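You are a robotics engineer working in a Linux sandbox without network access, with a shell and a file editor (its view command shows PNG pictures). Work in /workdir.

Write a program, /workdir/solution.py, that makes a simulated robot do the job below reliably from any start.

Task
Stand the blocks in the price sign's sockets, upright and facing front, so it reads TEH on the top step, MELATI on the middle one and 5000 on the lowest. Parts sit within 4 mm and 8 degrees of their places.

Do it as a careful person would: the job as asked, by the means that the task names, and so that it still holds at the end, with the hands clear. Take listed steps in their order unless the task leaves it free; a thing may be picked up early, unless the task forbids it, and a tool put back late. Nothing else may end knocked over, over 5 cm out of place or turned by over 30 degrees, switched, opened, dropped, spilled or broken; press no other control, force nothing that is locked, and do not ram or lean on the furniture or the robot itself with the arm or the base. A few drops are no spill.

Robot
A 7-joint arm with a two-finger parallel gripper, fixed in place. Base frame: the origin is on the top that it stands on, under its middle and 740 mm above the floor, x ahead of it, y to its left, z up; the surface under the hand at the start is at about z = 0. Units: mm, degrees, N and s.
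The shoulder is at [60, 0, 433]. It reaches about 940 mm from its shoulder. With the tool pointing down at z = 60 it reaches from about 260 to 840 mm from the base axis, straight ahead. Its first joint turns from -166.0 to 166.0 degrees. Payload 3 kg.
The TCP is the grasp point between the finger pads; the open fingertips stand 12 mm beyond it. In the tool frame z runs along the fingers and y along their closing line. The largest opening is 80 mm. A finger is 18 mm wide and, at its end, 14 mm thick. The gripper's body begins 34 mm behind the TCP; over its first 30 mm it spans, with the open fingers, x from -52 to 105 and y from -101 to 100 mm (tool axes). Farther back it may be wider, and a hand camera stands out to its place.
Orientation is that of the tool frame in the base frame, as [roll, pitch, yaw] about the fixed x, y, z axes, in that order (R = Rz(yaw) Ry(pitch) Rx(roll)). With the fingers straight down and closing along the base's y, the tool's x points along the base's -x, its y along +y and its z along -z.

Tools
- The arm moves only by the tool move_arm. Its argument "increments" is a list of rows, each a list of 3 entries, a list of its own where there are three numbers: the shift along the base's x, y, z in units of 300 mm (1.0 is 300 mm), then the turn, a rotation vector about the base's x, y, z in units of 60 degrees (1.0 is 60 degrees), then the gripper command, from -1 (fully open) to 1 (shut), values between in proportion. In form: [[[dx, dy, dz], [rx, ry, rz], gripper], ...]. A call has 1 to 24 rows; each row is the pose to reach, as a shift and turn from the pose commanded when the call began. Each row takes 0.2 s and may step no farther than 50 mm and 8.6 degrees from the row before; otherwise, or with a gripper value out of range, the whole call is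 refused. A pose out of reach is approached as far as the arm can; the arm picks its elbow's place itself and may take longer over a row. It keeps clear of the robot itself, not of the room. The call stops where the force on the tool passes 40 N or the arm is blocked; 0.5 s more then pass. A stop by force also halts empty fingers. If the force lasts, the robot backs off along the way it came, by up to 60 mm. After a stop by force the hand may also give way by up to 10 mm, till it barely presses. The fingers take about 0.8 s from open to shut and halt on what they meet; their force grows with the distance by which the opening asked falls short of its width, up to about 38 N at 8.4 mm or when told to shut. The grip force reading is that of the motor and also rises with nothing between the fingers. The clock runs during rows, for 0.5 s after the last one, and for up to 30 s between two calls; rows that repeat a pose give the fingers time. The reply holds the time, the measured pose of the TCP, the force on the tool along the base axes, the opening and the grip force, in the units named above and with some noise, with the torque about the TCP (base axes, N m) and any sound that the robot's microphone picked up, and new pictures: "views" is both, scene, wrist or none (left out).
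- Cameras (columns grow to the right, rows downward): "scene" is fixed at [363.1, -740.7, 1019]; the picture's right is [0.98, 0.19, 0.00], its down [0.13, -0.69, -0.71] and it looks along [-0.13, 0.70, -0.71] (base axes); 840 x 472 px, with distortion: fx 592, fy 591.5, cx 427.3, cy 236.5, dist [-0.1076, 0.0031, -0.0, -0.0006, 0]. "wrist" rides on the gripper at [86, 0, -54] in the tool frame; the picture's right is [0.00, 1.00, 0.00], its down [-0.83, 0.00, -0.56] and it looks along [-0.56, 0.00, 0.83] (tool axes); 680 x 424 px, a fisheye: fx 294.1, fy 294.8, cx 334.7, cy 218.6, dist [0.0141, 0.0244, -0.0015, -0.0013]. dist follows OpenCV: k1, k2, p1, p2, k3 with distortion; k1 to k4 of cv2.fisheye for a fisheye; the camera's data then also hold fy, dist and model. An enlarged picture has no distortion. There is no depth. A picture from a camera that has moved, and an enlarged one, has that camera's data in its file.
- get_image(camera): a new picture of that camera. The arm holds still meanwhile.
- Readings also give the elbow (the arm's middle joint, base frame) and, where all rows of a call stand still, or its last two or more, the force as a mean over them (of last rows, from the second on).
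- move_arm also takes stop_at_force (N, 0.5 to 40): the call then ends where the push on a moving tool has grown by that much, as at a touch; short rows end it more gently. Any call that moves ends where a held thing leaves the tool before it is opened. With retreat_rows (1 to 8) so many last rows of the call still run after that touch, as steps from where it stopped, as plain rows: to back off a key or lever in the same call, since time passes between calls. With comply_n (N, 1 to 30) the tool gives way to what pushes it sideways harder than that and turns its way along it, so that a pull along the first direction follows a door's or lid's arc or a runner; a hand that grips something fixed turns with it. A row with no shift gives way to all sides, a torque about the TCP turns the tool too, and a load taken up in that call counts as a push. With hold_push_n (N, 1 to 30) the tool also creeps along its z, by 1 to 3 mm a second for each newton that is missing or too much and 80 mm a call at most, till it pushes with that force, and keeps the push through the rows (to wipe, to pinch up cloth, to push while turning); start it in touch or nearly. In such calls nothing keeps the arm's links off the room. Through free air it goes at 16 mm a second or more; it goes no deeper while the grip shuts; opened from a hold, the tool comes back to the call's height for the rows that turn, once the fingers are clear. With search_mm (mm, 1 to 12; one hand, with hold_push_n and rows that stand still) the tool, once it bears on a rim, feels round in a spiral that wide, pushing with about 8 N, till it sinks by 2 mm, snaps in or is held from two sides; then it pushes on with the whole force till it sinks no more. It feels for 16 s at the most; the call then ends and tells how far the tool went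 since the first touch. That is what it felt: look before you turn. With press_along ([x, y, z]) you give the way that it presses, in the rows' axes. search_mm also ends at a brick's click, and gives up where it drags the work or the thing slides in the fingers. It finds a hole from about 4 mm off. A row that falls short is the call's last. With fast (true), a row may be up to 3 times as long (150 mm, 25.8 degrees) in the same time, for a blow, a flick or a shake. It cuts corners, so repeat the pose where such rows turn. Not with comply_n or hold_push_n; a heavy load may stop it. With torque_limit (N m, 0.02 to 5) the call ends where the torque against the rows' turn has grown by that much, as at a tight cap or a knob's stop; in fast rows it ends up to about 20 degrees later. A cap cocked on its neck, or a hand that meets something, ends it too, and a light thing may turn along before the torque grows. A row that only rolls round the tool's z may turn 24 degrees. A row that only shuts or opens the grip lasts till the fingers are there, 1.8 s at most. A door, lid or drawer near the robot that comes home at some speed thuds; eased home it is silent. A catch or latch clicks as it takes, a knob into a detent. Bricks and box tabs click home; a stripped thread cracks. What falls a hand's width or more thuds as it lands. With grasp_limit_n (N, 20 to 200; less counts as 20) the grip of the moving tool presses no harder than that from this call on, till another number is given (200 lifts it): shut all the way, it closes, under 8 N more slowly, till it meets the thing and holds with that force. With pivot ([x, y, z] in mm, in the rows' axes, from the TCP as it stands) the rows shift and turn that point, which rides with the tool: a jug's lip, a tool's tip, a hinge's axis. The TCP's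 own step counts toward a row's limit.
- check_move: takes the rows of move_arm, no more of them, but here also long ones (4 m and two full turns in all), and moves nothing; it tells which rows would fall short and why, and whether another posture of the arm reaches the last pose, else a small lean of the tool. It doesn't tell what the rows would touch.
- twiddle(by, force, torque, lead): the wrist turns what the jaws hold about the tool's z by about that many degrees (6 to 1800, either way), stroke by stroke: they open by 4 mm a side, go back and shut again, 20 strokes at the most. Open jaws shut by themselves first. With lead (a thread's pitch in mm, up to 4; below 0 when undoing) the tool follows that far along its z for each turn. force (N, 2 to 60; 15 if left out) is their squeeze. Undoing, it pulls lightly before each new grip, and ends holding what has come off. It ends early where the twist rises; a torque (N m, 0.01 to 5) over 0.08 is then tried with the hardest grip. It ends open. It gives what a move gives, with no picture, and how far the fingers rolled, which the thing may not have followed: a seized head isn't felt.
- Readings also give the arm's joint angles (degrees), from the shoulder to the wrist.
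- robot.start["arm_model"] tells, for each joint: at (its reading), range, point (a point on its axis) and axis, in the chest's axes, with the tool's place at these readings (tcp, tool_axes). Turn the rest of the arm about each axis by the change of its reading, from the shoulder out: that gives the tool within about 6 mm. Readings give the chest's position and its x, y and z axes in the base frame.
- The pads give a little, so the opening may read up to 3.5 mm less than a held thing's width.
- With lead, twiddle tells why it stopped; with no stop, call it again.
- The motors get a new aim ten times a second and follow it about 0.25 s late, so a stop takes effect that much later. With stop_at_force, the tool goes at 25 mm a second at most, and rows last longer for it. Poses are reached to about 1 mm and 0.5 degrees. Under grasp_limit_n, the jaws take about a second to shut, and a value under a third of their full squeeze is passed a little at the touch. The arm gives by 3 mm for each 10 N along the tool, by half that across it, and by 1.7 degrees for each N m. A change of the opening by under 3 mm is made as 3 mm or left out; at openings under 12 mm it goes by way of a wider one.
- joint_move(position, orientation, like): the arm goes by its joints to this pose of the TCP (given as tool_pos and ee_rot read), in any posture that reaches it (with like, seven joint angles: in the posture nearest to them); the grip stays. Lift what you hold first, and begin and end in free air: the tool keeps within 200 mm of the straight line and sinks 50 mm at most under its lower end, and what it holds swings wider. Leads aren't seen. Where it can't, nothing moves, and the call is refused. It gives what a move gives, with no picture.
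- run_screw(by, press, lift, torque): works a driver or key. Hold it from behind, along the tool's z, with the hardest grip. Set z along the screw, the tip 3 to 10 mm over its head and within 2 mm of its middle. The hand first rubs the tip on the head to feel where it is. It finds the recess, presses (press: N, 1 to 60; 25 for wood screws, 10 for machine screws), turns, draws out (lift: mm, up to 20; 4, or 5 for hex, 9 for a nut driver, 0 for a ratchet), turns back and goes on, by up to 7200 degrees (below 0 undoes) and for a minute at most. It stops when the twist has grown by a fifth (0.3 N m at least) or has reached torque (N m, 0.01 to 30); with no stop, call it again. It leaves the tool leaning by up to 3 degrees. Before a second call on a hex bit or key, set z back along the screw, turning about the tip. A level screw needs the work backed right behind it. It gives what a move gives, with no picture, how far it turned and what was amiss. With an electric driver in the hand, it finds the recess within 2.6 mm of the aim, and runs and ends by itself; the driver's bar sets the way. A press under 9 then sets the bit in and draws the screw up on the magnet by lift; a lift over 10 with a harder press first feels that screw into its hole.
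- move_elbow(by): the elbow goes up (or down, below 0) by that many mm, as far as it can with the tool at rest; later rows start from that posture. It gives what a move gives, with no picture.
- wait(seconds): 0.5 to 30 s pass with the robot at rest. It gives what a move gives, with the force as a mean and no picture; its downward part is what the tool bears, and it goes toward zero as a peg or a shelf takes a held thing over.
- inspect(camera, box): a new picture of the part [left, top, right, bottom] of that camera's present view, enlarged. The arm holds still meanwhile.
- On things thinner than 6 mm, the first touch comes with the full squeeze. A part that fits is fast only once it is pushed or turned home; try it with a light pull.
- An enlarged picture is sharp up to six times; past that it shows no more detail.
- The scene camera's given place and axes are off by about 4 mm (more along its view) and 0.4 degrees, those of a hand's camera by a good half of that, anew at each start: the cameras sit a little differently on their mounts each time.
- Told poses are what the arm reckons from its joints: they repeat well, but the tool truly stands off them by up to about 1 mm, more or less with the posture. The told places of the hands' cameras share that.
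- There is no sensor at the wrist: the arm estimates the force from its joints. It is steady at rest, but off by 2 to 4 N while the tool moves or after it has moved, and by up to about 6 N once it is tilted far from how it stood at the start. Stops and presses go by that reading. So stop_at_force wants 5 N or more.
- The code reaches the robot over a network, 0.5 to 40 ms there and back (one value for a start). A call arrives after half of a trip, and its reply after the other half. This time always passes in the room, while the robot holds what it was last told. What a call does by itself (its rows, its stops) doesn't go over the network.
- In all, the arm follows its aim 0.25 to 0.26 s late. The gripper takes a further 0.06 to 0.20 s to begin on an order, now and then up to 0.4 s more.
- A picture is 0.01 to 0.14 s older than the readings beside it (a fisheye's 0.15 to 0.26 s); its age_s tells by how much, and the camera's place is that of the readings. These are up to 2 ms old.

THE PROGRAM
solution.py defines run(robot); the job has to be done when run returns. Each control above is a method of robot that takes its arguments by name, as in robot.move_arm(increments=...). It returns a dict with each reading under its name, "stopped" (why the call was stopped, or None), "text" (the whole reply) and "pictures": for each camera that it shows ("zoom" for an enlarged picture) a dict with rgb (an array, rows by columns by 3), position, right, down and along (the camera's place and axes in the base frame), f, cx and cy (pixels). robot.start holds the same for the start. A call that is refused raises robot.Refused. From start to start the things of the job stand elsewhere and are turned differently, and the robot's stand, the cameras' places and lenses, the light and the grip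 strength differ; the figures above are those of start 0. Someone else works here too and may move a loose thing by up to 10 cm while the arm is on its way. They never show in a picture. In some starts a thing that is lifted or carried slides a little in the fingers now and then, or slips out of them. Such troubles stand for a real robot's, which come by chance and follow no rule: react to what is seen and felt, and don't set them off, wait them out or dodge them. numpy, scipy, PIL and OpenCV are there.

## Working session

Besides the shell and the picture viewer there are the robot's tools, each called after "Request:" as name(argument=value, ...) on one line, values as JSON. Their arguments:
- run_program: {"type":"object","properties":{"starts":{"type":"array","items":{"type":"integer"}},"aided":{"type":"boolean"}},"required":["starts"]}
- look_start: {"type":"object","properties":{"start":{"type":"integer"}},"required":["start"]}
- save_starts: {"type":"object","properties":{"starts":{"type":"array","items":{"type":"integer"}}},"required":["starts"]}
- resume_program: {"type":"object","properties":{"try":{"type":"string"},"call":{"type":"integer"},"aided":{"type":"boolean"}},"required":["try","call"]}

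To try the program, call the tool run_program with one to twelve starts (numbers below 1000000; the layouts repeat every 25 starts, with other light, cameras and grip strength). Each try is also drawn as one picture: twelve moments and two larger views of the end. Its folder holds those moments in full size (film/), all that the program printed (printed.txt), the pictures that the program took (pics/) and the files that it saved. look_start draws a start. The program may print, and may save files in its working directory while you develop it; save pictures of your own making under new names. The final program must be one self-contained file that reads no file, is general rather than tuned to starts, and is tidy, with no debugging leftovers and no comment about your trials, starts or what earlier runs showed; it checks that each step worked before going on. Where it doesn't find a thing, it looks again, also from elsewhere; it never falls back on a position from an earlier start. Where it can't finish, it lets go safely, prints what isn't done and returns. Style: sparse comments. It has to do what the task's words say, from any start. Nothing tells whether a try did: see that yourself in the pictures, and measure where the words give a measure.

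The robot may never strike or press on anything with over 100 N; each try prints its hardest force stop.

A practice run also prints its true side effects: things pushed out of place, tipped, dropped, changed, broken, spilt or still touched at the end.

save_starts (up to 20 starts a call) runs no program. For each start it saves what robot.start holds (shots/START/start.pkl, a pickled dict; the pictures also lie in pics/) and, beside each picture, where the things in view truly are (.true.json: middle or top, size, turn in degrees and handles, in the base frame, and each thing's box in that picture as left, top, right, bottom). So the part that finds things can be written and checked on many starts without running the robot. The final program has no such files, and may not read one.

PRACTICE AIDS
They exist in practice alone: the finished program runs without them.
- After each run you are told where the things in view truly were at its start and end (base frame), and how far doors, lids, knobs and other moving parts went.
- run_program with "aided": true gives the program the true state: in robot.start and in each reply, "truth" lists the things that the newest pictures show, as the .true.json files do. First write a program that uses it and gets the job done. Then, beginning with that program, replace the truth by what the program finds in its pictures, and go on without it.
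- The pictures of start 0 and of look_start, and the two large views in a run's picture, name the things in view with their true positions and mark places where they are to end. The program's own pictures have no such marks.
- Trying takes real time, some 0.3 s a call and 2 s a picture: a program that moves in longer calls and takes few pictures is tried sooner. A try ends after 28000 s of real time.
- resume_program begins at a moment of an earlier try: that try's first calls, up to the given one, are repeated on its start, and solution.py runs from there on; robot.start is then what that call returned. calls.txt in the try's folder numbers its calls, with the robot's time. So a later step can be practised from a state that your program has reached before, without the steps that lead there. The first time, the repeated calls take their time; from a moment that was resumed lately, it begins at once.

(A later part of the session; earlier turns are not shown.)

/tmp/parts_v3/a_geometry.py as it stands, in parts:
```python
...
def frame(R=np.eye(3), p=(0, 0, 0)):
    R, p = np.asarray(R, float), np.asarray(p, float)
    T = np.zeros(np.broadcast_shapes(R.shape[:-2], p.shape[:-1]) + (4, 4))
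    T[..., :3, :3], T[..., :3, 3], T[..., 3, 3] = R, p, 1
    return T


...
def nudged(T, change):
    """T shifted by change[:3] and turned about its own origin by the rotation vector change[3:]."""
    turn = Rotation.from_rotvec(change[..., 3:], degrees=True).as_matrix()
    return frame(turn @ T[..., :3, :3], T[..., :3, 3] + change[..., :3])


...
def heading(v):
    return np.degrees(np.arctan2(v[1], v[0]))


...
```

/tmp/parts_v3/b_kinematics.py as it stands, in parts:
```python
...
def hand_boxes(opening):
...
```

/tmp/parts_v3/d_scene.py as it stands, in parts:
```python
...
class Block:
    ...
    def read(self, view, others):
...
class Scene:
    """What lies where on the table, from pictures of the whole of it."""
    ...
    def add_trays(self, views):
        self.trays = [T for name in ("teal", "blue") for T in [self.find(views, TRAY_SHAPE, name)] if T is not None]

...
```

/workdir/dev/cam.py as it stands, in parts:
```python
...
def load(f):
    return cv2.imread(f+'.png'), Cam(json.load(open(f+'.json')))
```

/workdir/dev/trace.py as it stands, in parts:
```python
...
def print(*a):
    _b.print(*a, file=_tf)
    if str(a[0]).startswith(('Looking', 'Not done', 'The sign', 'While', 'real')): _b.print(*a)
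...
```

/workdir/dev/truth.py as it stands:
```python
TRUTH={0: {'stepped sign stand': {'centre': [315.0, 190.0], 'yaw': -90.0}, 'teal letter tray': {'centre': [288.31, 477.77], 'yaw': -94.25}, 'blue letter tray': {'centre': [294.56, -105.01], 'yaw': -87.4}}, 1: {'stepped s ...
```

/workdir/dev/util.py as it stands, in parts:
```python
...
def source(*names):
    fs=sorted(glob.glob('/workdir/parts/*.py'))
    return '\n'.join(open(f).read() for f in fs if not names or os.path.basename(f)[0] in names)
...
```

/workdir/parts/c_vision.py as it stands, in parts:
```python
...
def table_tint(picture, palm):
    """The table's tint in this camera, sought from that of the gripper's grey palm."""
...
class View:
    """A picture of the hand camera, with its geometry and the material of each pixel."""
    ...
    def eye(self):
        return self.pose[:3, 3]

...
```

View /workdir/runs/027_start112/film.png

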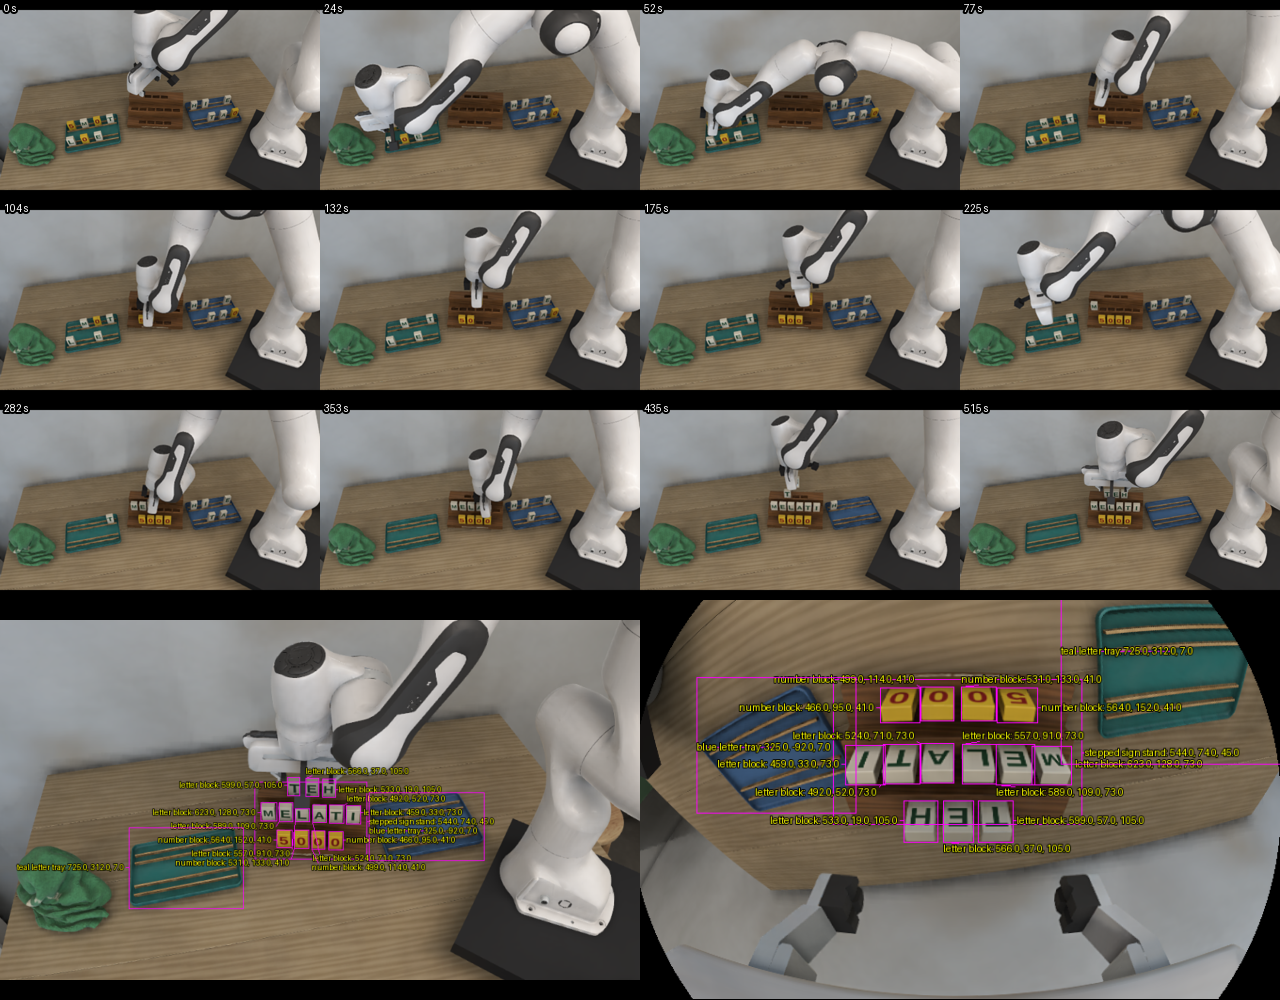

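```bash
cd /workdir; python3 dev/sum.py 027
```

```text
===== 027_start1014 refused 11 looks 9 surveys 3
[20]   survey -> stand [303. 187.  -0.] y-95.3 up[-0.0, -0.0, 1.0] tight [3] reseat [1.04,
[68] let_go block off [ 0.2 -0.2  4.7 -0.2  0.1 -0.1] force [2.6, 1.9, 1.1] press True
[75] pick t=146 0 [267. 531.  31.] cost 12 y [ 0.  0. 15.] tilt 0 play 16 q [ 71.  25.  -2. 123.   2.  32. -12.] rest [520. 140.  27.] y-135.0 up[0.0, 0.0, 1.0]
[107] let_go block off [-1.  -0.5  4.6 -0.1  0.1  0.1] force [2.4, -2.2, 2.1] press True
[142]   held True vs picked [-2.4  0.8  0.9 -0.   1.1 -0. ] ev [1.0, 1.0, 1.0]
[206]   refit I True [ 2.  -3.6  0.   0.   0.  -2.2] ev [0.99, 0.99, 0.97]
[244]   refit E False [0. 0. 0. 0. 0. 0.] ev [0.18, 0.35, 0.21]
   after [241] pick t=448 E [ 348. -185.   31.] cost 33 y [ 0.  0. 15.] tilt 0 play 16 q [ -22.   -2.  -11.  166.   -1.
Looking again: a block is no longer where it was.
The sign reads TEH MELATI 5000.
real 739 s, cpu 59 s, 235 MB
least evidence refit/stand/held [0.18, 0.57, 0.54]
===== 027_start1015 refused 4 looks 7 surveys 2
[72] pick t=147 0 [250. -72.  31.] cost 114 x [ 0.   6.5 21. ] tilt 30 play 16 q [-11. -10.  -4. 170. -11.  50.  -6.] rest [500. 260.  27.] y-45.0 up[0.0, 0.0, 1.0]
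[160]   held True vs picked [-1.1  0.5 -1.8  0.   1.1 -0. ] ev [0.98, 0.98, 0.95]
[164] feel_for_hole z 96.7
[165]   feel_for_hole -> z 87.5
[184] pick t=379 A [250. -14.  31.] cost 148 x [ 0.  0. 21.] tilt 10 play 16 q [  53.   14.  -64.  157. -157.  -28.  -33.] rest [500. 260.  27.] y-45.0 up[0.0, 0.0, 1.0]
The sign reads TEH MELATI 5000.
real 765 s, cpu 67 s, 251 MB
least evidence refit/stand/held [0.76, 0.47, 0.26]
===== 027_start1016 refused 4 looks 6 surveys 2
[68] pick t=139 0 [ 201. -184.   31.] cost 108 x [ 0.   6.5 21. ] tilt 30 play 16 q [-39.  -6. -11. 165.  -7.  51.  -3.] rest [400. 340.  27.] y-45.0 up[0.0, 0.0, 1.0]
[196] feel_for_hole z 96.2
[197]   feel_for_hole -> z 88.2
The sign reads TEH MELATI 5000.
real 682 s, cpu 53 s, 249 MB
least evidence refit/stand/held [0.86, 0.5, 0.3]
===== 027_start1017 refused 2 looks 9 surveys 2
[26]   refit 5 True [ 0.1 -0.3 -2.5 -1.6  3.6  0.2] ev [1.0, 0.99, 0.97]
[89]   refit M True [-1.4 -3.6  0.  -0.   0.   0.4] ev [0.99, 1.0, 0.97]
[168] pick t=338 A [256. -16.  31.] cost 117 x [ 0.   6.5 21. ] tilt 30 play 16 q [ -8. -11.   5. 171.  -2.  50.  -3.] rest [ 60. 480.  27.] y0.0 up[0.0, 0.0, 1.0]
[192]   held True vs picked [ 1.8  0.8 -2.2  0.   1.2 -0. ] ev [0.81, 0.98, 0.91]
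[194]   held True vs picked [ 1.9  0.6 -2.1  0.   1.2 -0. ] ev [0.94, 0.97, 0.96]
The sign reads TEH MELATI 5000.
real 714 s, cpu 68 s, 248 MB
least evidence refit/stand/held [0.74, 0.56, 0.37]
===== 027_start1032 refused 2 looks 7 surveys 2
[36] feel_for_hole z 69.9
[37]   feel_for_hole -> z 62.0
[55] pick t=122 5 [360. 787.  31.] cost 121 y [ 6.  0. 15.] tilt 30 play 16 q [ 62.  60.  10.  71.   1.  20. -18.] rest [ 60. 480.  27.] y-90.0 up[0.0, 0.0, 1.0]
[87] pick t=192 0 [260.  15.  31.] cost 114 x [ 0.   6.5 21. ] tilt 30 play 16 q [  8. -10.  -4. 170.  -2.  50.   0.] rest [ 60. 480.  27.] y0.0 up[0.0, 0.0, 1.0]
The sign reads TEH MELATI 5000.
real 732 s, cpu 65 s, 250 MB
least evidence refit/stand/held [0.95, 0.67, 0.6]
===== 027_start112 refused 4 looks 9 surveys 3
[35] let_go block off [ 0.  -0.2  5.   0.1  0.   0.2] force [1.5, 1.0, 1.1] press True
[61]   refit 0 True [-0.5  1.7 -6.4  3.5  3.3 -0.3] ev [0.95, 0.96, 0.94]
[66]   held False vs picked [ 1.3 -0.3 -5.4  0.  -1.   0. ] ev [0.82, 1.0, 0.91]
[68]   held True vs picked [ 1.5  0.5 -5.3  0.  -1.   0. ] ev [0.79, 1.0, 0.89]
[70]   held True vs picked [ 1.5  0.1 -5.6  0.  -1.   0. ] ev [0.94, 1.0, 0.93]
[72] let_go block off [ 0.4 -0.   5.3  0.1 -0.2 -0.2] force [0.5, -0.7, 2.3] press True
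[102]   refit M True [-2.8 -1.7 -7.3  3.   6.2 -2.6] ev [0.99, 0.97, 0.97]
[108]   held False vs picked [-0.2  0.2 -4.2 -0.   1.9  0. ] ev [0.99, 0.96, 0.97]
[110]   held True vs picked [-0.1  0.3 -4.2 -0.   1.9  0. ] ev [0.99, 0.97, 0.98]
[112]   held True vs picked [ 0.3  0.4 -4.5 -0.   1.9  0. ] ev [0.99, 0.99, 0.99]
[142]   held False vs picked [  1.7   0.3  -1.4   0.  -13.4   0. ] ev [0.71, 0.86, 0.69]
[144]   held False vs picked [0. 0. 0. 0. 0. 0.] ev [0.49, 0.94, 0.43]
[174]   refit T True [-0.6  1.2 -8.  -0.7  4.4 -0.6] ev [0.97, 0.99, 0.96]
[179]   held False vs picked [ 6.7  0.1 -4.5  0.   6.9  0. ] ev [0.67, 0.86, 0.7]
[181]   held False vs picked [ 0.2  0.2 -4.6  0.   1.   0. ] ev [0.88, 0.97, 0.91]
[185]   held True vs picked [ 0.5  0.1 -5.3  0.   1.   0. ] ev [0.99, 1.0, 0.99]
   after [239] pick t=444 H [416. -60.  31.] cost 42 y [0. 0. 8.] tilt 10 play 16 q [-12.   2.   7. 163.  43.  10. -90.
Looking again: the pictures of the stand don't agree.
The sign reads TEH MELATI 5000.
real 677 s, cpu 53 s, 266 MB
least evidence refit/stand/held [0.91, 0.47, 0.43]
```

```bash
cd /workdir; sed -n 1,75p runs/027_start112/trace.txt | cut -c1-330; cat dev/util.py dev/show.py dev/calls.py
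```

```text
[0] survey t=0
[8]   look_at -> True [542.  74.  65.] eye [435.  12. 327.]
[10]   look_at -> True [542.  74.  65.] eye [454. 226. 296.]
[14]   look_at -> True [683. 352.  35.] eye [558. 475. 268.]
[17]   look_at -> True [328. -94.  35.] eye [277.  20. 242.]
[21]   look_at -> True [ 233. -121.   31.] eye [207. 101. 302.]
[22]   survey -> stand [545.6  73.1  -0. ] y-149.7 up[-0.0, 0.0, 1.0] tight [] reseat [-1.6, 2.36, -1.63, -0.13, 0.01, -0.11] trays ['[683.3 351.7  -0. ] y46.7 up[0.0, -0.0, 1.0]', '[328.  -94.4  -0. ] y44.9 up[-0.0, 0.0, 1.0]'] clutter [(array([907., 516.]), array([146.,  93.]))] wall 679 y45
      T 0.92 [697.2 220.3  35. ] y-134.8 up[-0.08, -0.01, 1.0] k=None
      H 0.95 [416.3 -60.5  31. ] y-136.8 up[-0.0, 0.0, 1.0] k=None
      E 0.93 [ 293.7 -181.5   31. ] y-134.1 up[-0.0, 0.0, 1.0] k=None
      I 0.98 [ 375.4 -100.3   31. ] y-134.9 up[-0.0, 0.0, 1.0] k=None
      L 0.97 [756.7 404.7  31. ] y-130.4 up[-0.0, 0.0, 1.0] k=None
      5 0.89 [816.8 346.9  33.8] y-132.1 up[-0.08, 0.03, 1.0] k=None
      M 0.86 [777.5 304.3  34.3] y-132.2 up[-0.11, 0.05, 0.99] k=None
      0 0.94 [715.9 362.8  31. ] y-132.6 up[-0.0, -0.0, 1.0] k=None
      E 0.93 [675.3 320.4  31. ] y-133.4 up[-0.0, 0.0, 1.0] k=None
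      0 0.91 [736.7 262.2  33.4] y-134.1 up[-0.06, 0.06, 1.0] k=None
      T 0.91 [315.6 -39.5  31. ] y-134.7 up[0.0, 0.0, 1.0] k=None
      A 0.88 [274.7 -80.   31. ] y-135.3 up[-0.0, 0.0, 1.0] k=None
      0 0.94 [ 233.6 -121.1   31. ] y-134.4 up[-0.0, -0.0, 1.0] k=None
[22] pick t=36 5 [817. 347.  34.] cost 116 y [ 6.  0. 24.] tilt 22 play 16 q [ 22.  57.   4.  71.   3.  30. -27.] rest None
[25]   refit 5 True [-2.2 -0.1 -1.3  1.8  1.9 -1.6] ev [0.97, 0.93, 0.96]
[31]   held True vs picked [-0.  0. -0.  0.  0.  0.] ev [0.87, 0.81, 0.49]
[31]   stand [-0.5  0.2  0.1] ev [0.94, 0.9, 0.95]
[33]   held True vs picked [0. 0. 0. 0. 0. 0.] ev [0.88, 0.78, 0.72]
[33]   stand [0. 0. 0.] ev [0.61, 0.75, 0.31]
[35] let_go block off [ 0.  -0.2  5.   0.1  0.   0.2] force [1.5, 1.0, 1.1] press True
[42]   stand [-0.1 -0.2 -0.1] ev [0.95, 0.93, 0.95]
[42]   refit 5 True [-0.2  0.6 -0.  -0.  -0.   0.1] ev [0.96, 0.96, 0.95]
[42] pick t=78 0 [716. 363.  31.] cost 29 y [ 0.  0. 21.] tilt 0 play 16 q [ 28.  52.   1.  73.  -1.  55. -18.] rest None
[45]   refit 0 True [-2.2  0.8  0.  -0.   0.   0.1] ev [0.96, 0.91, 0.93]
[51]   held True vs picked [ 0.  0.  0.  0.  0. -0.] ev [0.78, 1.0, 0.86]
[51]   stand [0.2 0.  0.1] ev [0.94, 0.92, 0.95]
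[53]   held True vs picked [ 0. -0. -0.  0.  0. -0.] ev [0.92, 0.98, 0.9]
[53]   stand [0. 0. 0.] ev [0.59, 0.74, 0.48]
[55] let_go block off [-0.3  0.2  0.  -0.2 -0.1 -0. ] force [-0.3, 0.5, 6.1] press False
[58]   stand [ 0.1 -0.1 -0.1] ev [0.95, 0.92, 0.95]
[58]   refit 0 True [-0.9  0.5  0.  -0.  -0.   0.6] ev [0.98, 0.98, 0.97]
[58] pick t=112 0 [737. 262.  33.] cost 29 y [ 0.  0. 21.] tilt 5 play 16 q [ 26.  45.  -4.  86.  -2.  47. -21.] rest None
[61]   refit 0 True [-0.5  1.7 -6.4  3.5  3.3 -0.3] ev [0.95, 0.96, 0.94]
[66]   held False vs picked [ 1.3 -0.3 -5.4  0.  -1.   0. ] ev [0.82, 1.0, 0.91]
[66]   stand [0.1 0.3 0.1] ev [0.97, 0.94, 0.96]
[68]   held True vs picked [ 1.5  0.5 -5.3  0.  -1.   0. ] ev [0.79, 1.0, 0.89]
[68]   stand [-0.1  0.3  0. ] ev [0.97, 0.93, 0.95]
[70]   held True vs picked [ 1.5  0.1 -5.6  0.  -1.   0. ] ev [0.94, 1.0, 0.93]
[70]   stand [0. 0. 0.] ev [0.64, 0.78, 0.4]
[72] let_go block off [ 0.4 -0.   5.3  0.1 -0.2 -0.2] force [0.5, -0.7, 2.3] press True
[79]   stand [ 0.2 -0.  -0.1] ev [0.98, 0.96, 0.96]
[79]   refit 0 True [-0.4  1.  -0.  -0.  -0.   0.9] ev [0.99, 0.99, 0.97]
[79] pick t=150 0 [ 234. -121.   31.] cost 123 y [-6.  0. 24.] tilt 10 play 16 q [-34.   5.  19. 158. 154. -24. -36.] rest None
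[82]   refit 0 True [-1.1 -0.8 -0.   0.  -0.  -0.9] ev [0.97, 0.96, 0.95]
   REFUSED joint_move it found no way there; nothing moved
   REFUSED joint_move it found no way there; nothing moved
[92]   held True vs picked [-0.  0. -0.  0.  0.  0.] ev [0.97, 1.0, 0.93]
[92]   stand [ 0.4 -0.7  0.1] ev [0.95, 0.96, 0.96]
[94]   held True vs picked [-0.  0.  0.  0.  0.  0.] ev [0.95, 1.0, 0.96]
[94]   stand [0. 0. 0.] ev [0.73, 0.86, 0.44]
[96] let_go block off [-0.3  0.3  0.1  0.  -0.  -0.2] force [0.7, 0.6, 7.5] press False
[99]   stand [ 0.3 -0.3 -0.1] ev [0.96, 0.98, 0.97]
[99]   refit 0 True [-0.7 -0.1  0.9 -0.6 -0.  -0.6] ev [0.99, 0.99, 0.97]
[99] pick t=189 M [777. 304.  34.] cost 25 y [ 0.  0. 15.] tilt 7 play 16 q [  20.   55.    7.   70.  -14.   52. -195.] rest None
[102]   refit M True [-2.8 -1.7 -7.3  3.   6.2 -2.6] ev [0.99, 0.97, 0.97]
[108]   held False vs picked [-0.2  0.2 -4.2 -0.   1.9  0. ] ev [0.99, 0.96, 0.97]
[108]   stand [-1.4 -0.2 -0. ] ev [0.92, 0.78, 0.84]
[110]   held True vs picked [-0.1  0.3 -4.2 -0.   1.9  0. ] ev [0.99, 0.97, 0.98]
[110]   stand [-0.3 -0.3 -0. ] ev [0.92, 0.79, 0.84]
[112]   held True vs picked [ 0.3  0.4 -4.5 -0.   1.9  0. ] ev [0.99, 0.99, 0.99]
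[112]   stand [0. 0. 0.] ev [0.92, 0.78, 0.85]
[114] let_go block off [ 0.5  0.1  0.5 -0.1  0.1 -0. ] force [-1.2, 1.0, 6.2] press False
[117]   stand [ 0.2  0.4 -0.1] ev [0.93, 0.85, 0.76]
[117]   refit M True [ 0.2 -0.1 -0.  -0.   0.   0.3] ev [0.99, 1.0, 0.98]
[117] pick t=221 E [675. 320.  31.] cost 13 y [ 0.  0. 15.] tilt 0 play 16 q [  16.   43.   13.   92.  -12.   47. -192.] rest None
[120]   refit E True [-1.4  0.1  0.   0.   0.  -0.4] ev [0.98, 0.96, 0.96]
[126]   held True vs picked [ 0.  0.  0. -0. -0.  0.] ev [0.77, 0.98, 0.76]
[126]   stand [-0.1 -0.2  0.1] ev [0.84, 0.85, 0.87]
import pickle, glob, sys, os
import numpy as np, cv2
np.set_printoptions(precision=2,suppress=True,linewidth=200)
def source(*names):
    fs=sorted(glob.glob('/workdir/parts/*.py'))
    return '\n'.join(open(f).read() for f in fs if not names or os.path.basename(f)[0] in names)
def loadlog(d):
    if not os.path.isdir(d): d=sorted(glob.glob(f'/workdir/runs/{d}*'))[0]
    L=pickle.load(open(d+'/log.pkl','rb'))
    for _,_,r in L:
        for p in r.get('pictures',{}).values(): p['rgb']=cv2.imdecode(p['png'],1)
    return L
def sheet(ims,n,f='/workdir/dev/t.png',scale=1):
    h=max(i.shape[0] for i in ims); w=max(i.shape[1] for i in ims)
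    ims=[cv2.copyMakeBorder(i,0,h-i.shape[0],0,w-i.shape[1],0) for i in ims]
    while len(ims)%n: ims.append(ims[0]*0)
    a=np.vstack([np.hstack(ims[i:i+n]) for i in range(0,len(ims),n)])
    cv2.imwrite(f,cv2.resize(a,None,fx=scale,fy=scale,interpolation=cv2.INTER_AREA))
# show.py RUN n1 n2 ... : sheet of the pictures of these calls
from util import *
L=pickle.load(open(sorted(glob.glob(f'/workdir/runs/{sys.argv[1]}*'))[0]+'/log.pkl','rb')); ims=[]
for n in map(int,sys.argv[2:]):
    i=min((i for i in range(len(L)) if (L[i][2] or {}).get('pictures')),key=lambda i:abs(i-n))
    im=cv2.imdecode(list(L[i][2]['pictures'].values())[-1]['png'],1)[...,::-1].copy(); cv2.putText(im,str(i),(5,20),0,.6,(0,0,255),2); ims.append(im)
sheet(ims,min(len(ims),2) if len(ims)<5 else 3,scale=1 if len(ims)<5 else .8)
# calls.py RUN a b [a b ...]: the calls of a try
from util import *
L=pickle.load(open(sorted(glob.glob(f'/workdir/runs/{sys.argv[1]}*'))[0]+'/log.pkl','rb'))
np.set_printoptions(precision=1)
def show(i):
    n,kw,r=L[i]; k=dict(kw); inc=k.pop('increments',None)
    if r is None: print(i,n,'REFUSED',np.array(kw.get('position',0)),np.array(kw.get('like',0)).round()); return
    print(i,n[:5],'%d %s %s g%.2f'%(len(inc),np.array(inc[-1][0])*300,np.array(inc[-1][1])*60,inc[-1][2]) if inc else '',{a:b for a,b in k.items() if a not in('like','orientation','position')} or '','->',r.get('tool_pos'),'F',r.get('wrist_force'),'w',r.get('grip_width'),'q',np.array(r.get('joint angles',[])).round().astype(int),'like %s'%np.array(kw['like']).round().astype(int) if 'like' in kw else '',(r.get('stopped') or '')[:110],[l[:200] for l in r['text'].split('\n') if 'reach' in l or 'short' in l or 'sound' in l] or '')
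a=list(map(int,sys.argv[2:]))
for lo,hi in zip(a[::2],a[1::2]):
    for i in range(lo,hi+1): show(i)
    print()
```

```bash
cd /workdir; ls runs | tr '\n' ' '; ls runs/027_start112; du -sh runs; df -h . | tail -1; cat dev/truth.py | cut -c1-200 | head -30; cat dev/sv3.py dev/replay.py; python3 dev/show.py 027_start112 2 4 6 14
```

```text
002_start1 004_start0 005_start24 006_start0 007_start0 008_start0 009_start0 010_start0 011_start0 012_start0 013_start0 015_start33 016_start27 016_start31 016_start34 016_start42 016_start46 017_start23 018_start2 019_start52 020_start57 020_start59 020_start71 020_start73 021_start107 021_start114 021_start120 021_start124 022_start100 022_start101 022_start103 022_start104 022_start105 022_start106 023_start108 023_start110 023_start111 023_start112 023_start113 023_start128 027_start1014 027_start1015 027_start1016 027_start1017 027_start1032 027_start112 calls.txt
film
film.png
log.pkl
pics
printed.txt
solution.py
trace.txt
3.5G	runs
/dev/vda        252G  5.8G   76G   8% /
TRUTH={0: {'stepped sign stand': {'centre': [315.0, 190.0], 'yaw': -90.0}, 'teal letter tray': {'centre': [288.31, 477.77], 'yaw': -94.25}, 'blue letter tray': {'centre': [294.56, -105.01], 'yaw': -87
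from sv1 import *
def draw(v,items,k=2):
    im=cv2.resize(v.rgb[...,::-1].astype(np.uint8),None,fx=k,fy=k)
    for T,col in items:
        p,a,f,g=BLOCK_SHAPE.outline(T,v.eye)
        for u in v.project(p[f>0]): cv2.circle(im,tuple(np.rint((u+.5)*k-.5).astype(int).tolist()),1,col,-1)
    return im
if __name__=='__main__':
  e=[e for e in pickle.load(open(sys.argv[1],'rb')) if e['n']==int(sys.argv[2])][0]; sc,V=redo(e)
  for b in sc.blocks: print(b.glyph,b.pose[:3,3],sc.socket_of(b))
  sheet([draw(V[k],[(b.pose,(0,0,255)) for b in sc.blocks],1) for k,_ in e['steps'][:4]],2)
# replays a recorded try through the code that made it (or other code), so that inner states can be looked at
from util import *
import time
class Done(BaseException): pass
class Replay:
    class Refused(Exception): pass
    def __init__(s,run,upto=10**9):
        s.dir=sorted(glob.glob(f'/workdir/runs/{run}*'))[0]
        s.L=pickle.load(open(s.dir+'/log.pkl','rb')); s.i=0; s.upto=upto; s.start=s.dec(s.L[0][2]); s.n=0
    def dec(s,r):
        r=dict(r)
        if 'pictures' in r: r['pictures']={k:dict(p,rgb=cv2.imdecode(p['png'],1)) for k,p in r['pictures'].items()}
        return r
    def __getattr__(s,name):
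        def call(**kw):
            s.n+=1
            if s.i+1>=len(s.L) or s.n>s.upto: raise Done()
            n,k,r=s.L[s.i+1]
            if r is None: s.i+=1; raise s.Refused('recorded')
            if name=='joint_move' and (n!=name or np.abs(np.subtract(k['like'],kw['like'])).max()>1): raise s.Refused('mismatch')
            assert n==name,(s.i,n,name)
            s.i+=1; return s.dec(r)
        return call
    def code(s):
        return open(s.dir+'/solution.py').read().split('# ---- development only')[0]
```

View /workdir/dev/t.png

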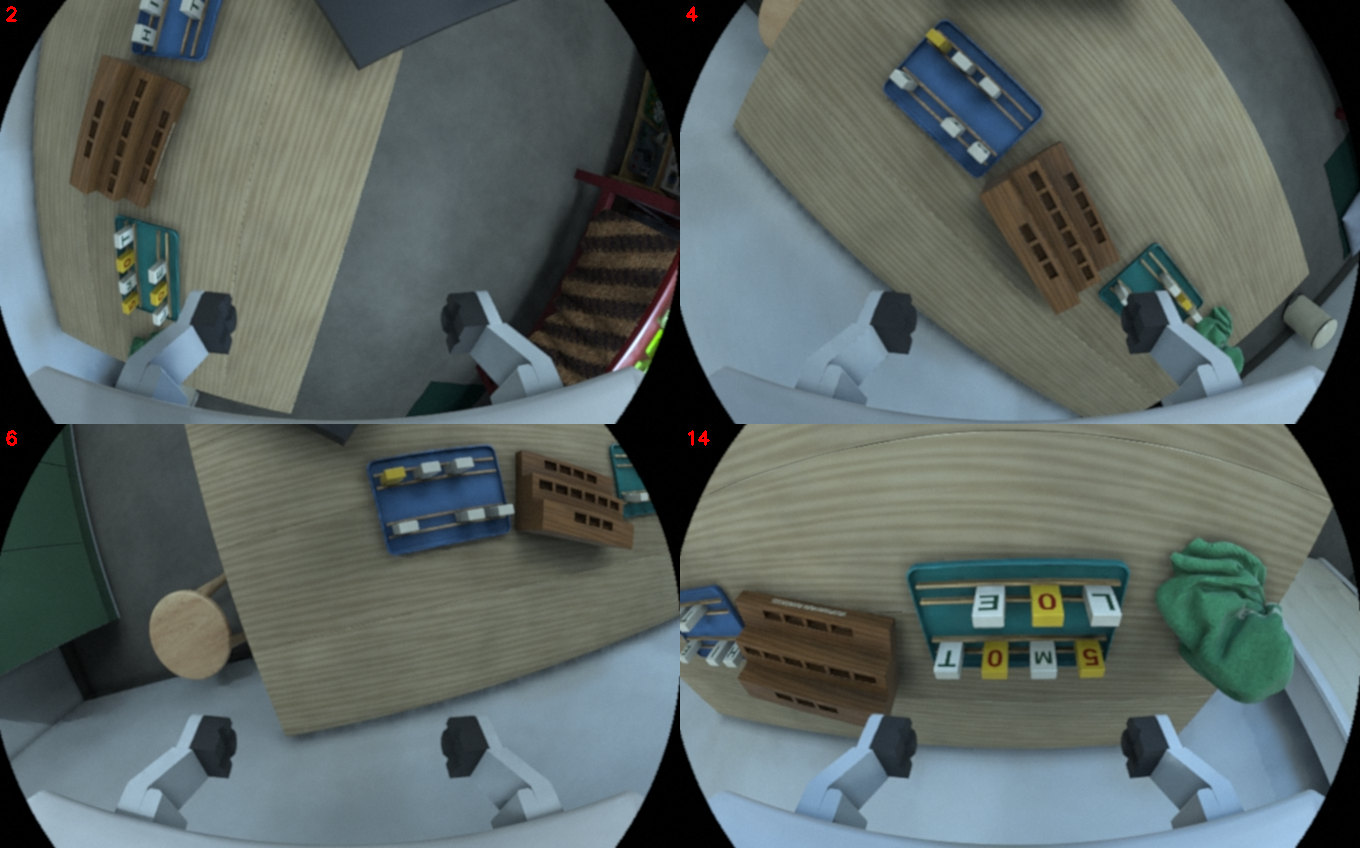

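```bash
cd /workdir/dev; cat > tr1.py <<'EOF'
# harvests the first survey's fisheye pictures of each recorded try
from util import *
import re
out={}
for d in sorted(glob.glob('/workdir/runs/0[12]*')):
    if int(d.split('/')[-1][:3])<19 or not os.path.exists(d+'/log.pkl') or d.endswith('023_start112'): continue
    L=pickle.load(open(d+'/log.pkl','rb')); T=open(d+'/trace.txt').read()
    starts=[int(x) for x in re.findall(r'\[(\d+)\] survey t=',T)]
    for m in re.finditer(r'\[(\d+)\]   survey -> stand.*reseat \[(.*?)\] trays (.*?) clutter',T):
        b=int(m.group(1)); a=max(s for s in starts if s<b)
        pics=[(r['pictures'],r['tool_pos'],r['ee_rot'],r['grip_width']) for n,k,r in L[a+1:b+1] if r and r.get('pictures')]
        out[d.split('/')[-1],a]=dict(first=L[0][2],pics=pics,reseat=np.array(eval(m.group(2))),trays=m.group(3))
pickle.dump(out,open('tr.pkl','wb')); print(len(out))
EOF
python3 tr1.py; cat > tr2.py <<'EOF'
from util import *
from truth import TRUTH
exec(source('a','b','c','d'))
def dec(p): return dict(p,rgb=cv2.imdecode(p['png'],1))
def tool(pos,r): return frame(Rotation.from_euler('xyz',r,degrees=True).as_matrix(),pos)
def views_of(e):
    s=e['first']; T=tool(s['tool_pos'],s['ee_rot']); P,h=hand_boxes(80)[4]
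    tint=table_tint(dec(s['pictures']['wrist']),(T@P,h))
    return [View(dec(list(p.values())[-1]),nudged(np.eye(4),e['reseat']),tint,[(tool(pos,r)@P,h) for P,h in hand_boxes(w)[:5]]) for p,pos,r,w in e['pics']]
def err(T,t):
    return [*(T[:2,3]-t['centre']).round(), round((heading(T[:,0])-t['yaw']+90)%180-90)]
if __name__=='__main__':
  D=pickle.load(open('tr.pkl','rb')); out=[]
  for i,((run,a),e) in enumerate(D.items()):
    if i%int(sys.argv[2])!=int(sys.argv[1]): continue
    V=views_of(e); F=[v for v in V if v.lens is not None]; t=TRUTH[int(run.split('start')[1])%25]
    sc=Scene(F[:3]); res=[]
    for vs in (F[:5],F):
        sc.add_trays(vs); res+=[max(np.hypot(*err(T,t[k+' letter tray'])[:2])+2*abs(err(T,t[k+' letter tray'])[2]) for T,k in zip(sc.trays,('teal','blue'))) if len(sc.trays)==2 else 999]
    out.append('%s/%d:%d,%d'%(run[9:],a,*res))
  print(' '.join(out))
EOF
nproc; (time python3 tr2.py 0 2) 2>&1 & python3 tr2.py 1 2; wait
```

```text
2
Traceback (most recent call last):
  File "/workdir/dev/tr2.py", line 13, in <module>
    D=pickle.load(open('tr.pkl','rb')); out=[]
                  ~~~~^^^^^^^^^^^^^^^
FileNotFoundError: [Errno 2] No such file or directory: 'tr.pkl'

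real	0m0.735s
user	0m0.405s
sys	0m0.069sTraceback (most recent call last):
  File "/workdir/dev/tr1.py", line 7, in <module>
    L=pickle.load(open(d+'/log.pkl','rb')); T=open(d+'/trace.txt').read()
                                              ~~~~^^^^^^^^^^^^^^^^
FileNotFoundError: [Errno 2] No such file or directory: '/workdir/runs/019_start52/trace.txt'
Traceback (most recent call last):
  File "/workdir/dev/tr2.py", line 13, in <module>
    D=pickle.load(open('tr.pkl','rb')); out=[]
                  ~~~~^^^^^^^^^^^^^^^
FileNotFoundError: [Errno 2] No such file or directory: 'tr.pkl'
```

```bash
cd /workdir/dev; sed -i "s#not os.path.exists(d+'/log.pkl')#not os.path.exists(d+'/log.pkl') or not os.path.exists(d+'/trace.txt')#" tr1.py; python3 tr1.py; (time python3 tr2.py 0 2) 2>&1 & python3 tr2.py 1 2; wait
```

```text
Traceback (most recent call last):
  File "/workdir/dev/tr2.py", line 13, in <module>
    D=pickle.load(open('tr.pkl','rb')); out=[]
                  ~~~~^^^^^^^^^^^^^^^
FileNotFoundError: [Errno 2] No such file or directory: 'tr.pkl'

real	0m0.647s
user	0m0.433s
sys	0m0.046sTraceback (most recent call last):
  File "/workdir/dev/tr1.py", line 11, in <module>
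    pics=[(r['pictures'],r['tool_pos'],r['ee_rot'],r['grip_width']) for n,k,r in L[a+1:b+1] if r and r.get('pictures')]
                         ~^^^^^^^^^^^^
KeyError: 'tool_pos'
Traceback (most recent call last):
  File "/workdir/dev/tr2.py", line 13, in <module>
    D=pickle.load(open('tr.pkl','rb')); out=[]
                  ~~~~^^^^^^^^^^^^^^^
FileNotFoundError: [Errno 2] No such file or directory: 'tr.pkl'
```

```bash
cd /workdir/dev; python3 - <<'EOF'
s=open('tr1.py').read()
s=s.replace("pics=[(r['pictures'],r['tool_pos'],r['ee_rot'],r['grip_width']) for n,k,r in L[a+1:b+1] if r and r.get('pictures')]","""pics=[]
        for n,k,r in L[a+1:b+1]:
            if r and 'tool_pos' in r: st=r
            if r and r.get('pictures'): pics.append((r['pictures'],st['tool_pos'],st['ee_rot'],st['grip_width']))""")
open('tr1.py','w').write(s)
EOF
python3 tr1.py; (time python3 tr2.py 0 2) 2>&1 & python3 tr2.py 1 2; wait
```

```text
82
57/61:7,6 57/165:7,6 57/235:7,5 57/306:7,5 59/114:5,2 59/392:5,3 71/64:6,5 73/0:6,6 73/126:6,6 73/213:6,6 73/313:6,6 73/621:6,6 107/163:6,5 107/281:6,4 107/480:6,7 114/0:4,6 120/0:7,5 120/329:5,6 124/0:4,4 124/269:5,5 100/243:4,4 101/152:5,5 101/244:6,5 101/381:5,5 104/273:4,4 105/74:6,5 105/379:4,4 106/251:4,4 108/209:5,4 110/0:5,4 111/0:5,3 111/280:4,4 113/273:5,5 128/224:4,4 1014/0:4,5 1014/293:11,11 1015/271:5,5 1016/252:3,3 1017/250:5,5 1032/267:5,5 112/266:5,8
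57/0:7,6 57/130:7,5 57/200:8,5 57/270:9,6 59/0:3,2 59/176:5,2 71/0:5,4 71/325:3,3 73/39:6,6 73/170:6,6 73/256:6,6 73/477:6,6 107/0:6,6 107/241:5,5 107/420:5,5 107/550:7,7 114/261:2,2 120/280:5,7 120/475:5,6 124/24:4,4 100/0:4,4 101/0:5,5 101/204:6,5 101/347:5,5 104/0:6,7 105/0:5,5 105/305:4,5 106/0:5,6 108/0:5,5 108/267:5,5 110/267:2,4 111/189:4,5 113/0:5,6 128/0:4,4 128/273:6,6 1014/244:11,11 1015/0:5,6 1016/0:5,5 1017/0:6,5 1032/0:6,6 112/0:56,6

real	2m47.364s
user	2m43.723s
sys	0m0.728s
```

```bash
cd /workdir/dev; grep -n -B4 -A3 "don't agree" ../runs/027_start112/trace.txt ../runs/023_start110/trace.txt ../runs/021_start120/trace.txt | cut -c1-260 | sed 's#../runs/##; s#/trace.txt##'; python3 show.py 027_start112 257 259 262 264 266 275
```

```text
027_start112-151-[255]   refit H True [-0.9 -0.3  1.4  0.2 -0.3  0.2] ev [0.98, 0.99, 0.98]
027_start112-152-[255] survey t=472
027_start112-153-[264]   look_at -> True [532.   7.  65.] eye [469. 112. 330.]
027_start112-154-[266]   look_at -> True [532.   7.  65.] eye [381. -82. 299.]
027_start112:155:Looking again: the pictures of the stand don't agree.
027_start112-156-[266] survey t=491
027_start112-157-[276]   look_at -> True [544.  73.  65.] eye [438.  10. 327.]
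027_start112-158-[278]   look_at -> True [544.  73.  65.] eye [455. 224. 295.]
--
023_start110-147-[256]   refit H True [-0.1 -0.1 -0.   0.   0.  -0.4] ev [0.99, 1.0, 0.99]
023_start110-148-[256] survey t=494
023_start110-149-[265]   look_at -> True [  68. -609.   65.] eye [ -18. -524.  330.]
023_start110-150-[267]   look_at -> True [  68. -609.   65.] eye [ -54. -733.  298.]
023_start110:151:Looking again: the pictures of the stand don't agree.
023_start110-152-[267] survey t=511
023_start110-153-[277]   look_at -> True [488.  61.  65.] eye [402. -26. 328.]
023_start110-154-[279]   look_at -> True [488.  61.  65.] eye [365. 185. 297.]
--
021_start120-242-[463]   refit H True [-0.6 -0.1  1.2  0.1 -0.1 -0.2] ev [0.99, 1.0, 0.99]
021_start120-243-[463] survey t=932
021_start120-244-[473]   look_at -> True [276.  17.  65.] eye [393. -11. 328.]
021_start120-245-[475]   look_at -> True [276.  17.  65.] eye [340. 198. 281.]
021_start120:246:Looking again: the pictures of the stand don't agree.
021_start120-247-[475] survey t=956
021_start120-248-[485]   look_at -> True [389.  26.  65.] eye [316. -47. 282.]
021_start120-249-[487]   look_at -> True [389.  26.  65.] eye [283. 146. 244.]
```

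View /workdir/dev/t.png

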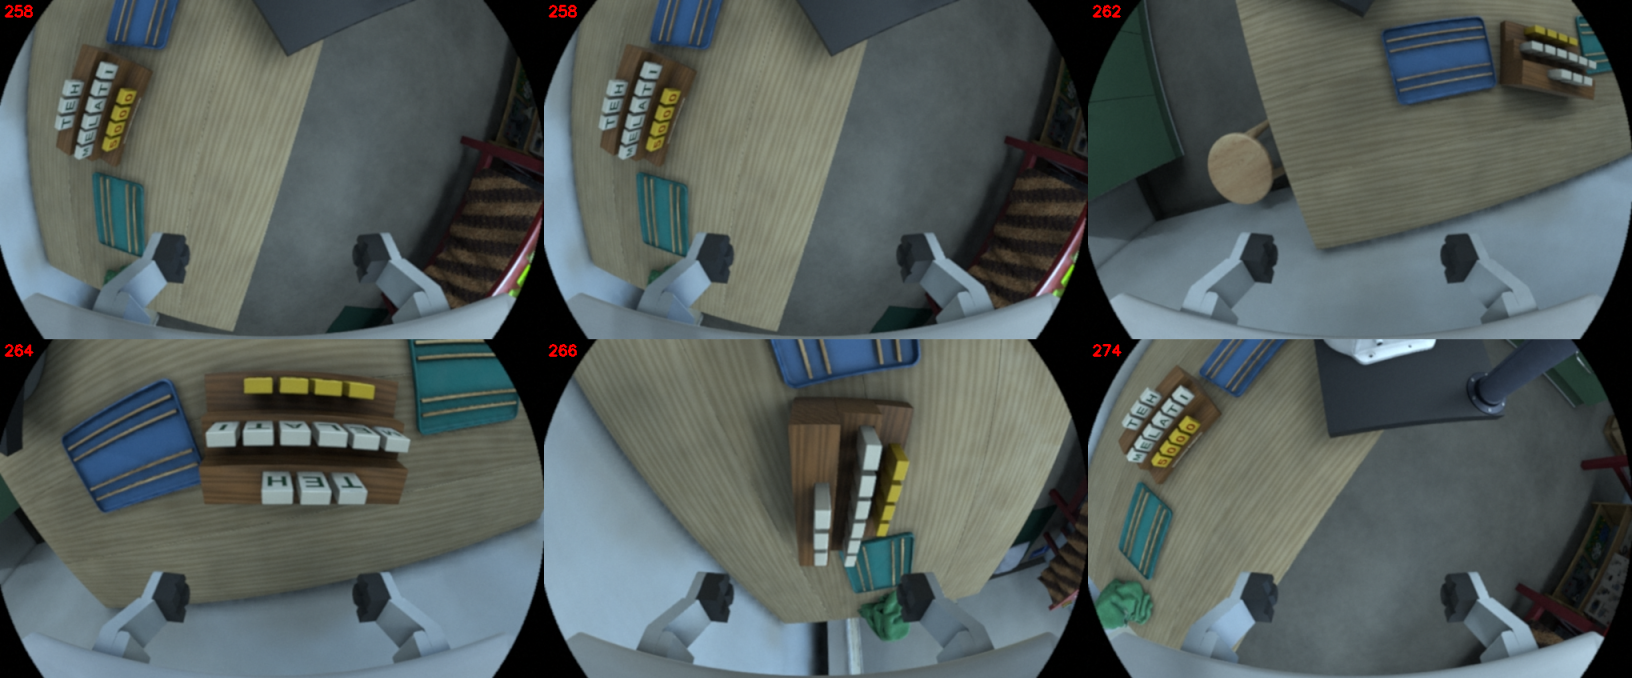

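```bash
cd /workdir/dev; for r in 023_start108 023_start128; do grep -B9 "didn't stay" ../runs/$r/trace.txt | cut -c1-200; done; grep -n "STOPPED" ../runs/023_start128/trace.txt | cut -c1-150 | head; python3 show.py 023_start108 203 209; cp t.png /tmp/a.png; python3 show.py 023_start128 218 224; python3 -c "
import cv2,numpy as np
cv2.imwrite('t.png',np.vstack([cv2.imread('/tmp/a.png'),cv2.imread('t.png')]))"
```

```text
   REFUSED joint_move it found no way there; nothing moved
   REFUSED joint_move it found no way there; nothing moved
[202]   held True vs picked [0. 0. 0. 0. 0. 0.] ev [0.88, 0.86, 0.9]
[202]   stand [-0.4 -0.4  0.1] ev [0.71, 0.9, 0.71]
[204]   held True vs picked [-0.  0.  0.  0.  0.  0.] ev [0.91, 0.96, 0.97]
[204]   stand [0. 0. 0.] ev [0.63, 0.88, 0.63]
[206] let_go block off [ 0.4 -0.   0.1  0.   0.1  0.2] force [-0.4, -2.3, 5.9] press False
[209]   stand [0.1 0.2 0. ] ev [0.72, 0.92, 0.74]
[209]   refit T False [0. 0. 0. 0. 0. 0.] ev [0.93, 0.7, 0.66]
Looking again: a block didn't stay where it was put.
   REFUSED joint_move it found no way there; nothing moved
   REFUSED joint_move it found no way there; nothing moved
[217]   held True vs picked [ 0.  0. -0.  0. -0.  0.] ev [0.86, 0.9, 0.93]
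[217]   stand [-0.8 -0.5  0.1] ev [0.78, 0.89, 0.74]
[219]   held True vs picked [ 0.  0. -0.  0. -0.  0.] ev [0.91, 0.96, 0.99]
[219]   stand [0. 0. 0.] ev [0.72, 0.93, 0.77]
[221] let_go block off [-0.1  0.  -0.4 -0.1  0.1 -0.3] force [-2.2, -0.4, 4.2] press False
[224]   stand [-0.   0.1  0. ] ev [0.76, 0.9, 0.72]
[224]   refit T False [0. 0. 0. 0. 0. 0.] ev [0.83, 0.67, 0.64]
Looking again: a block didn't stay where it was put.
44:   [67] move_arm t=140.6 STOPPED: stopped in row 5: the force on the tool changed by as much a []
53:   [86] move_arm t=179.7 STOPPED: stopped in row 5: the force on the tool changed by as much a []
63:   [107] move_arm t=218.1 STOPPED: stopped in row 10: the force on the tool passed its limit at []
108:   [184] move_arm t=369.9 STOPPED: stopped in row 5: the force on the tool changed by as much a []
166:   [270] move_arm t=528.7 STOPPED: stopped in row 5: the force on the tool changed by as much a []
```

View /workdir/dev/t.png

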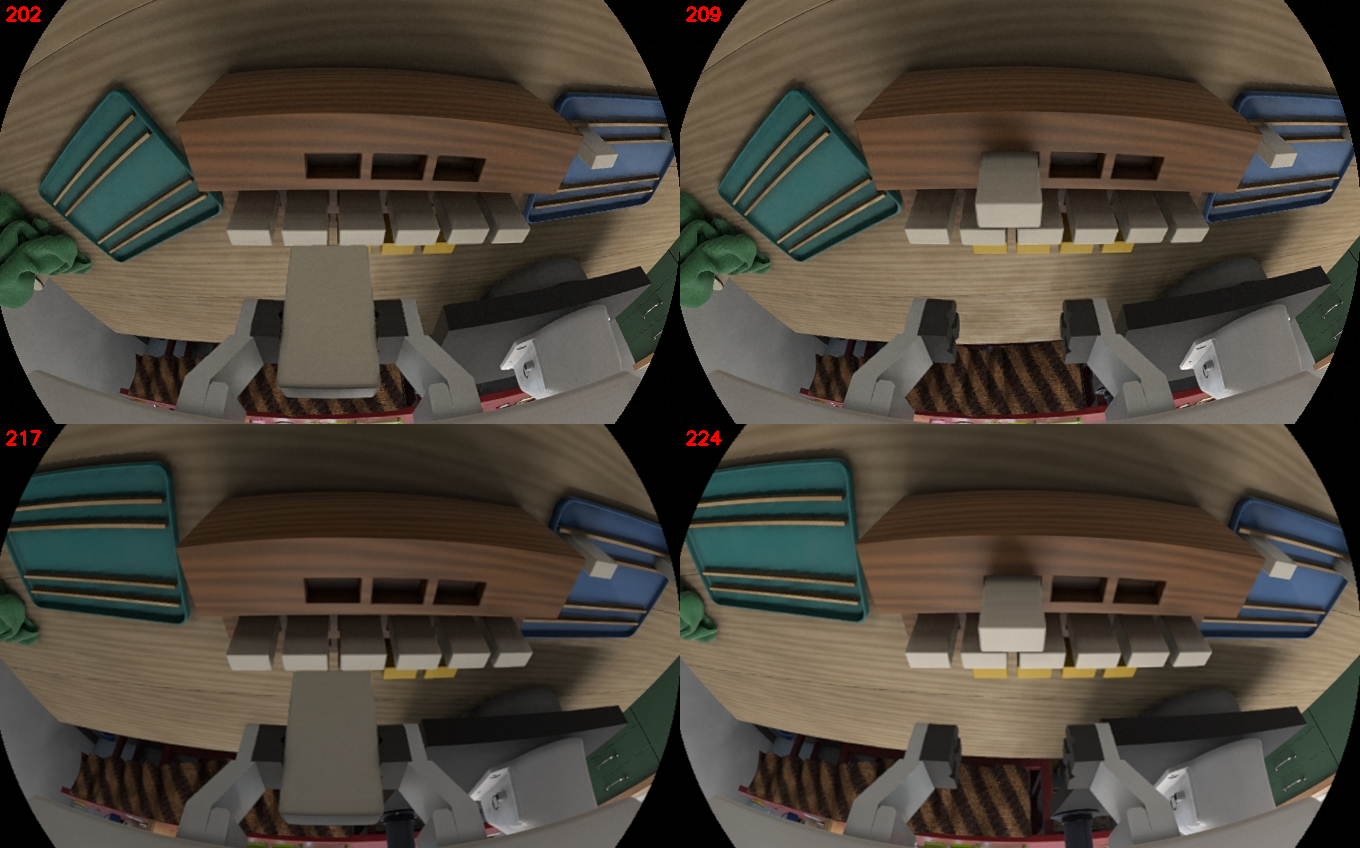

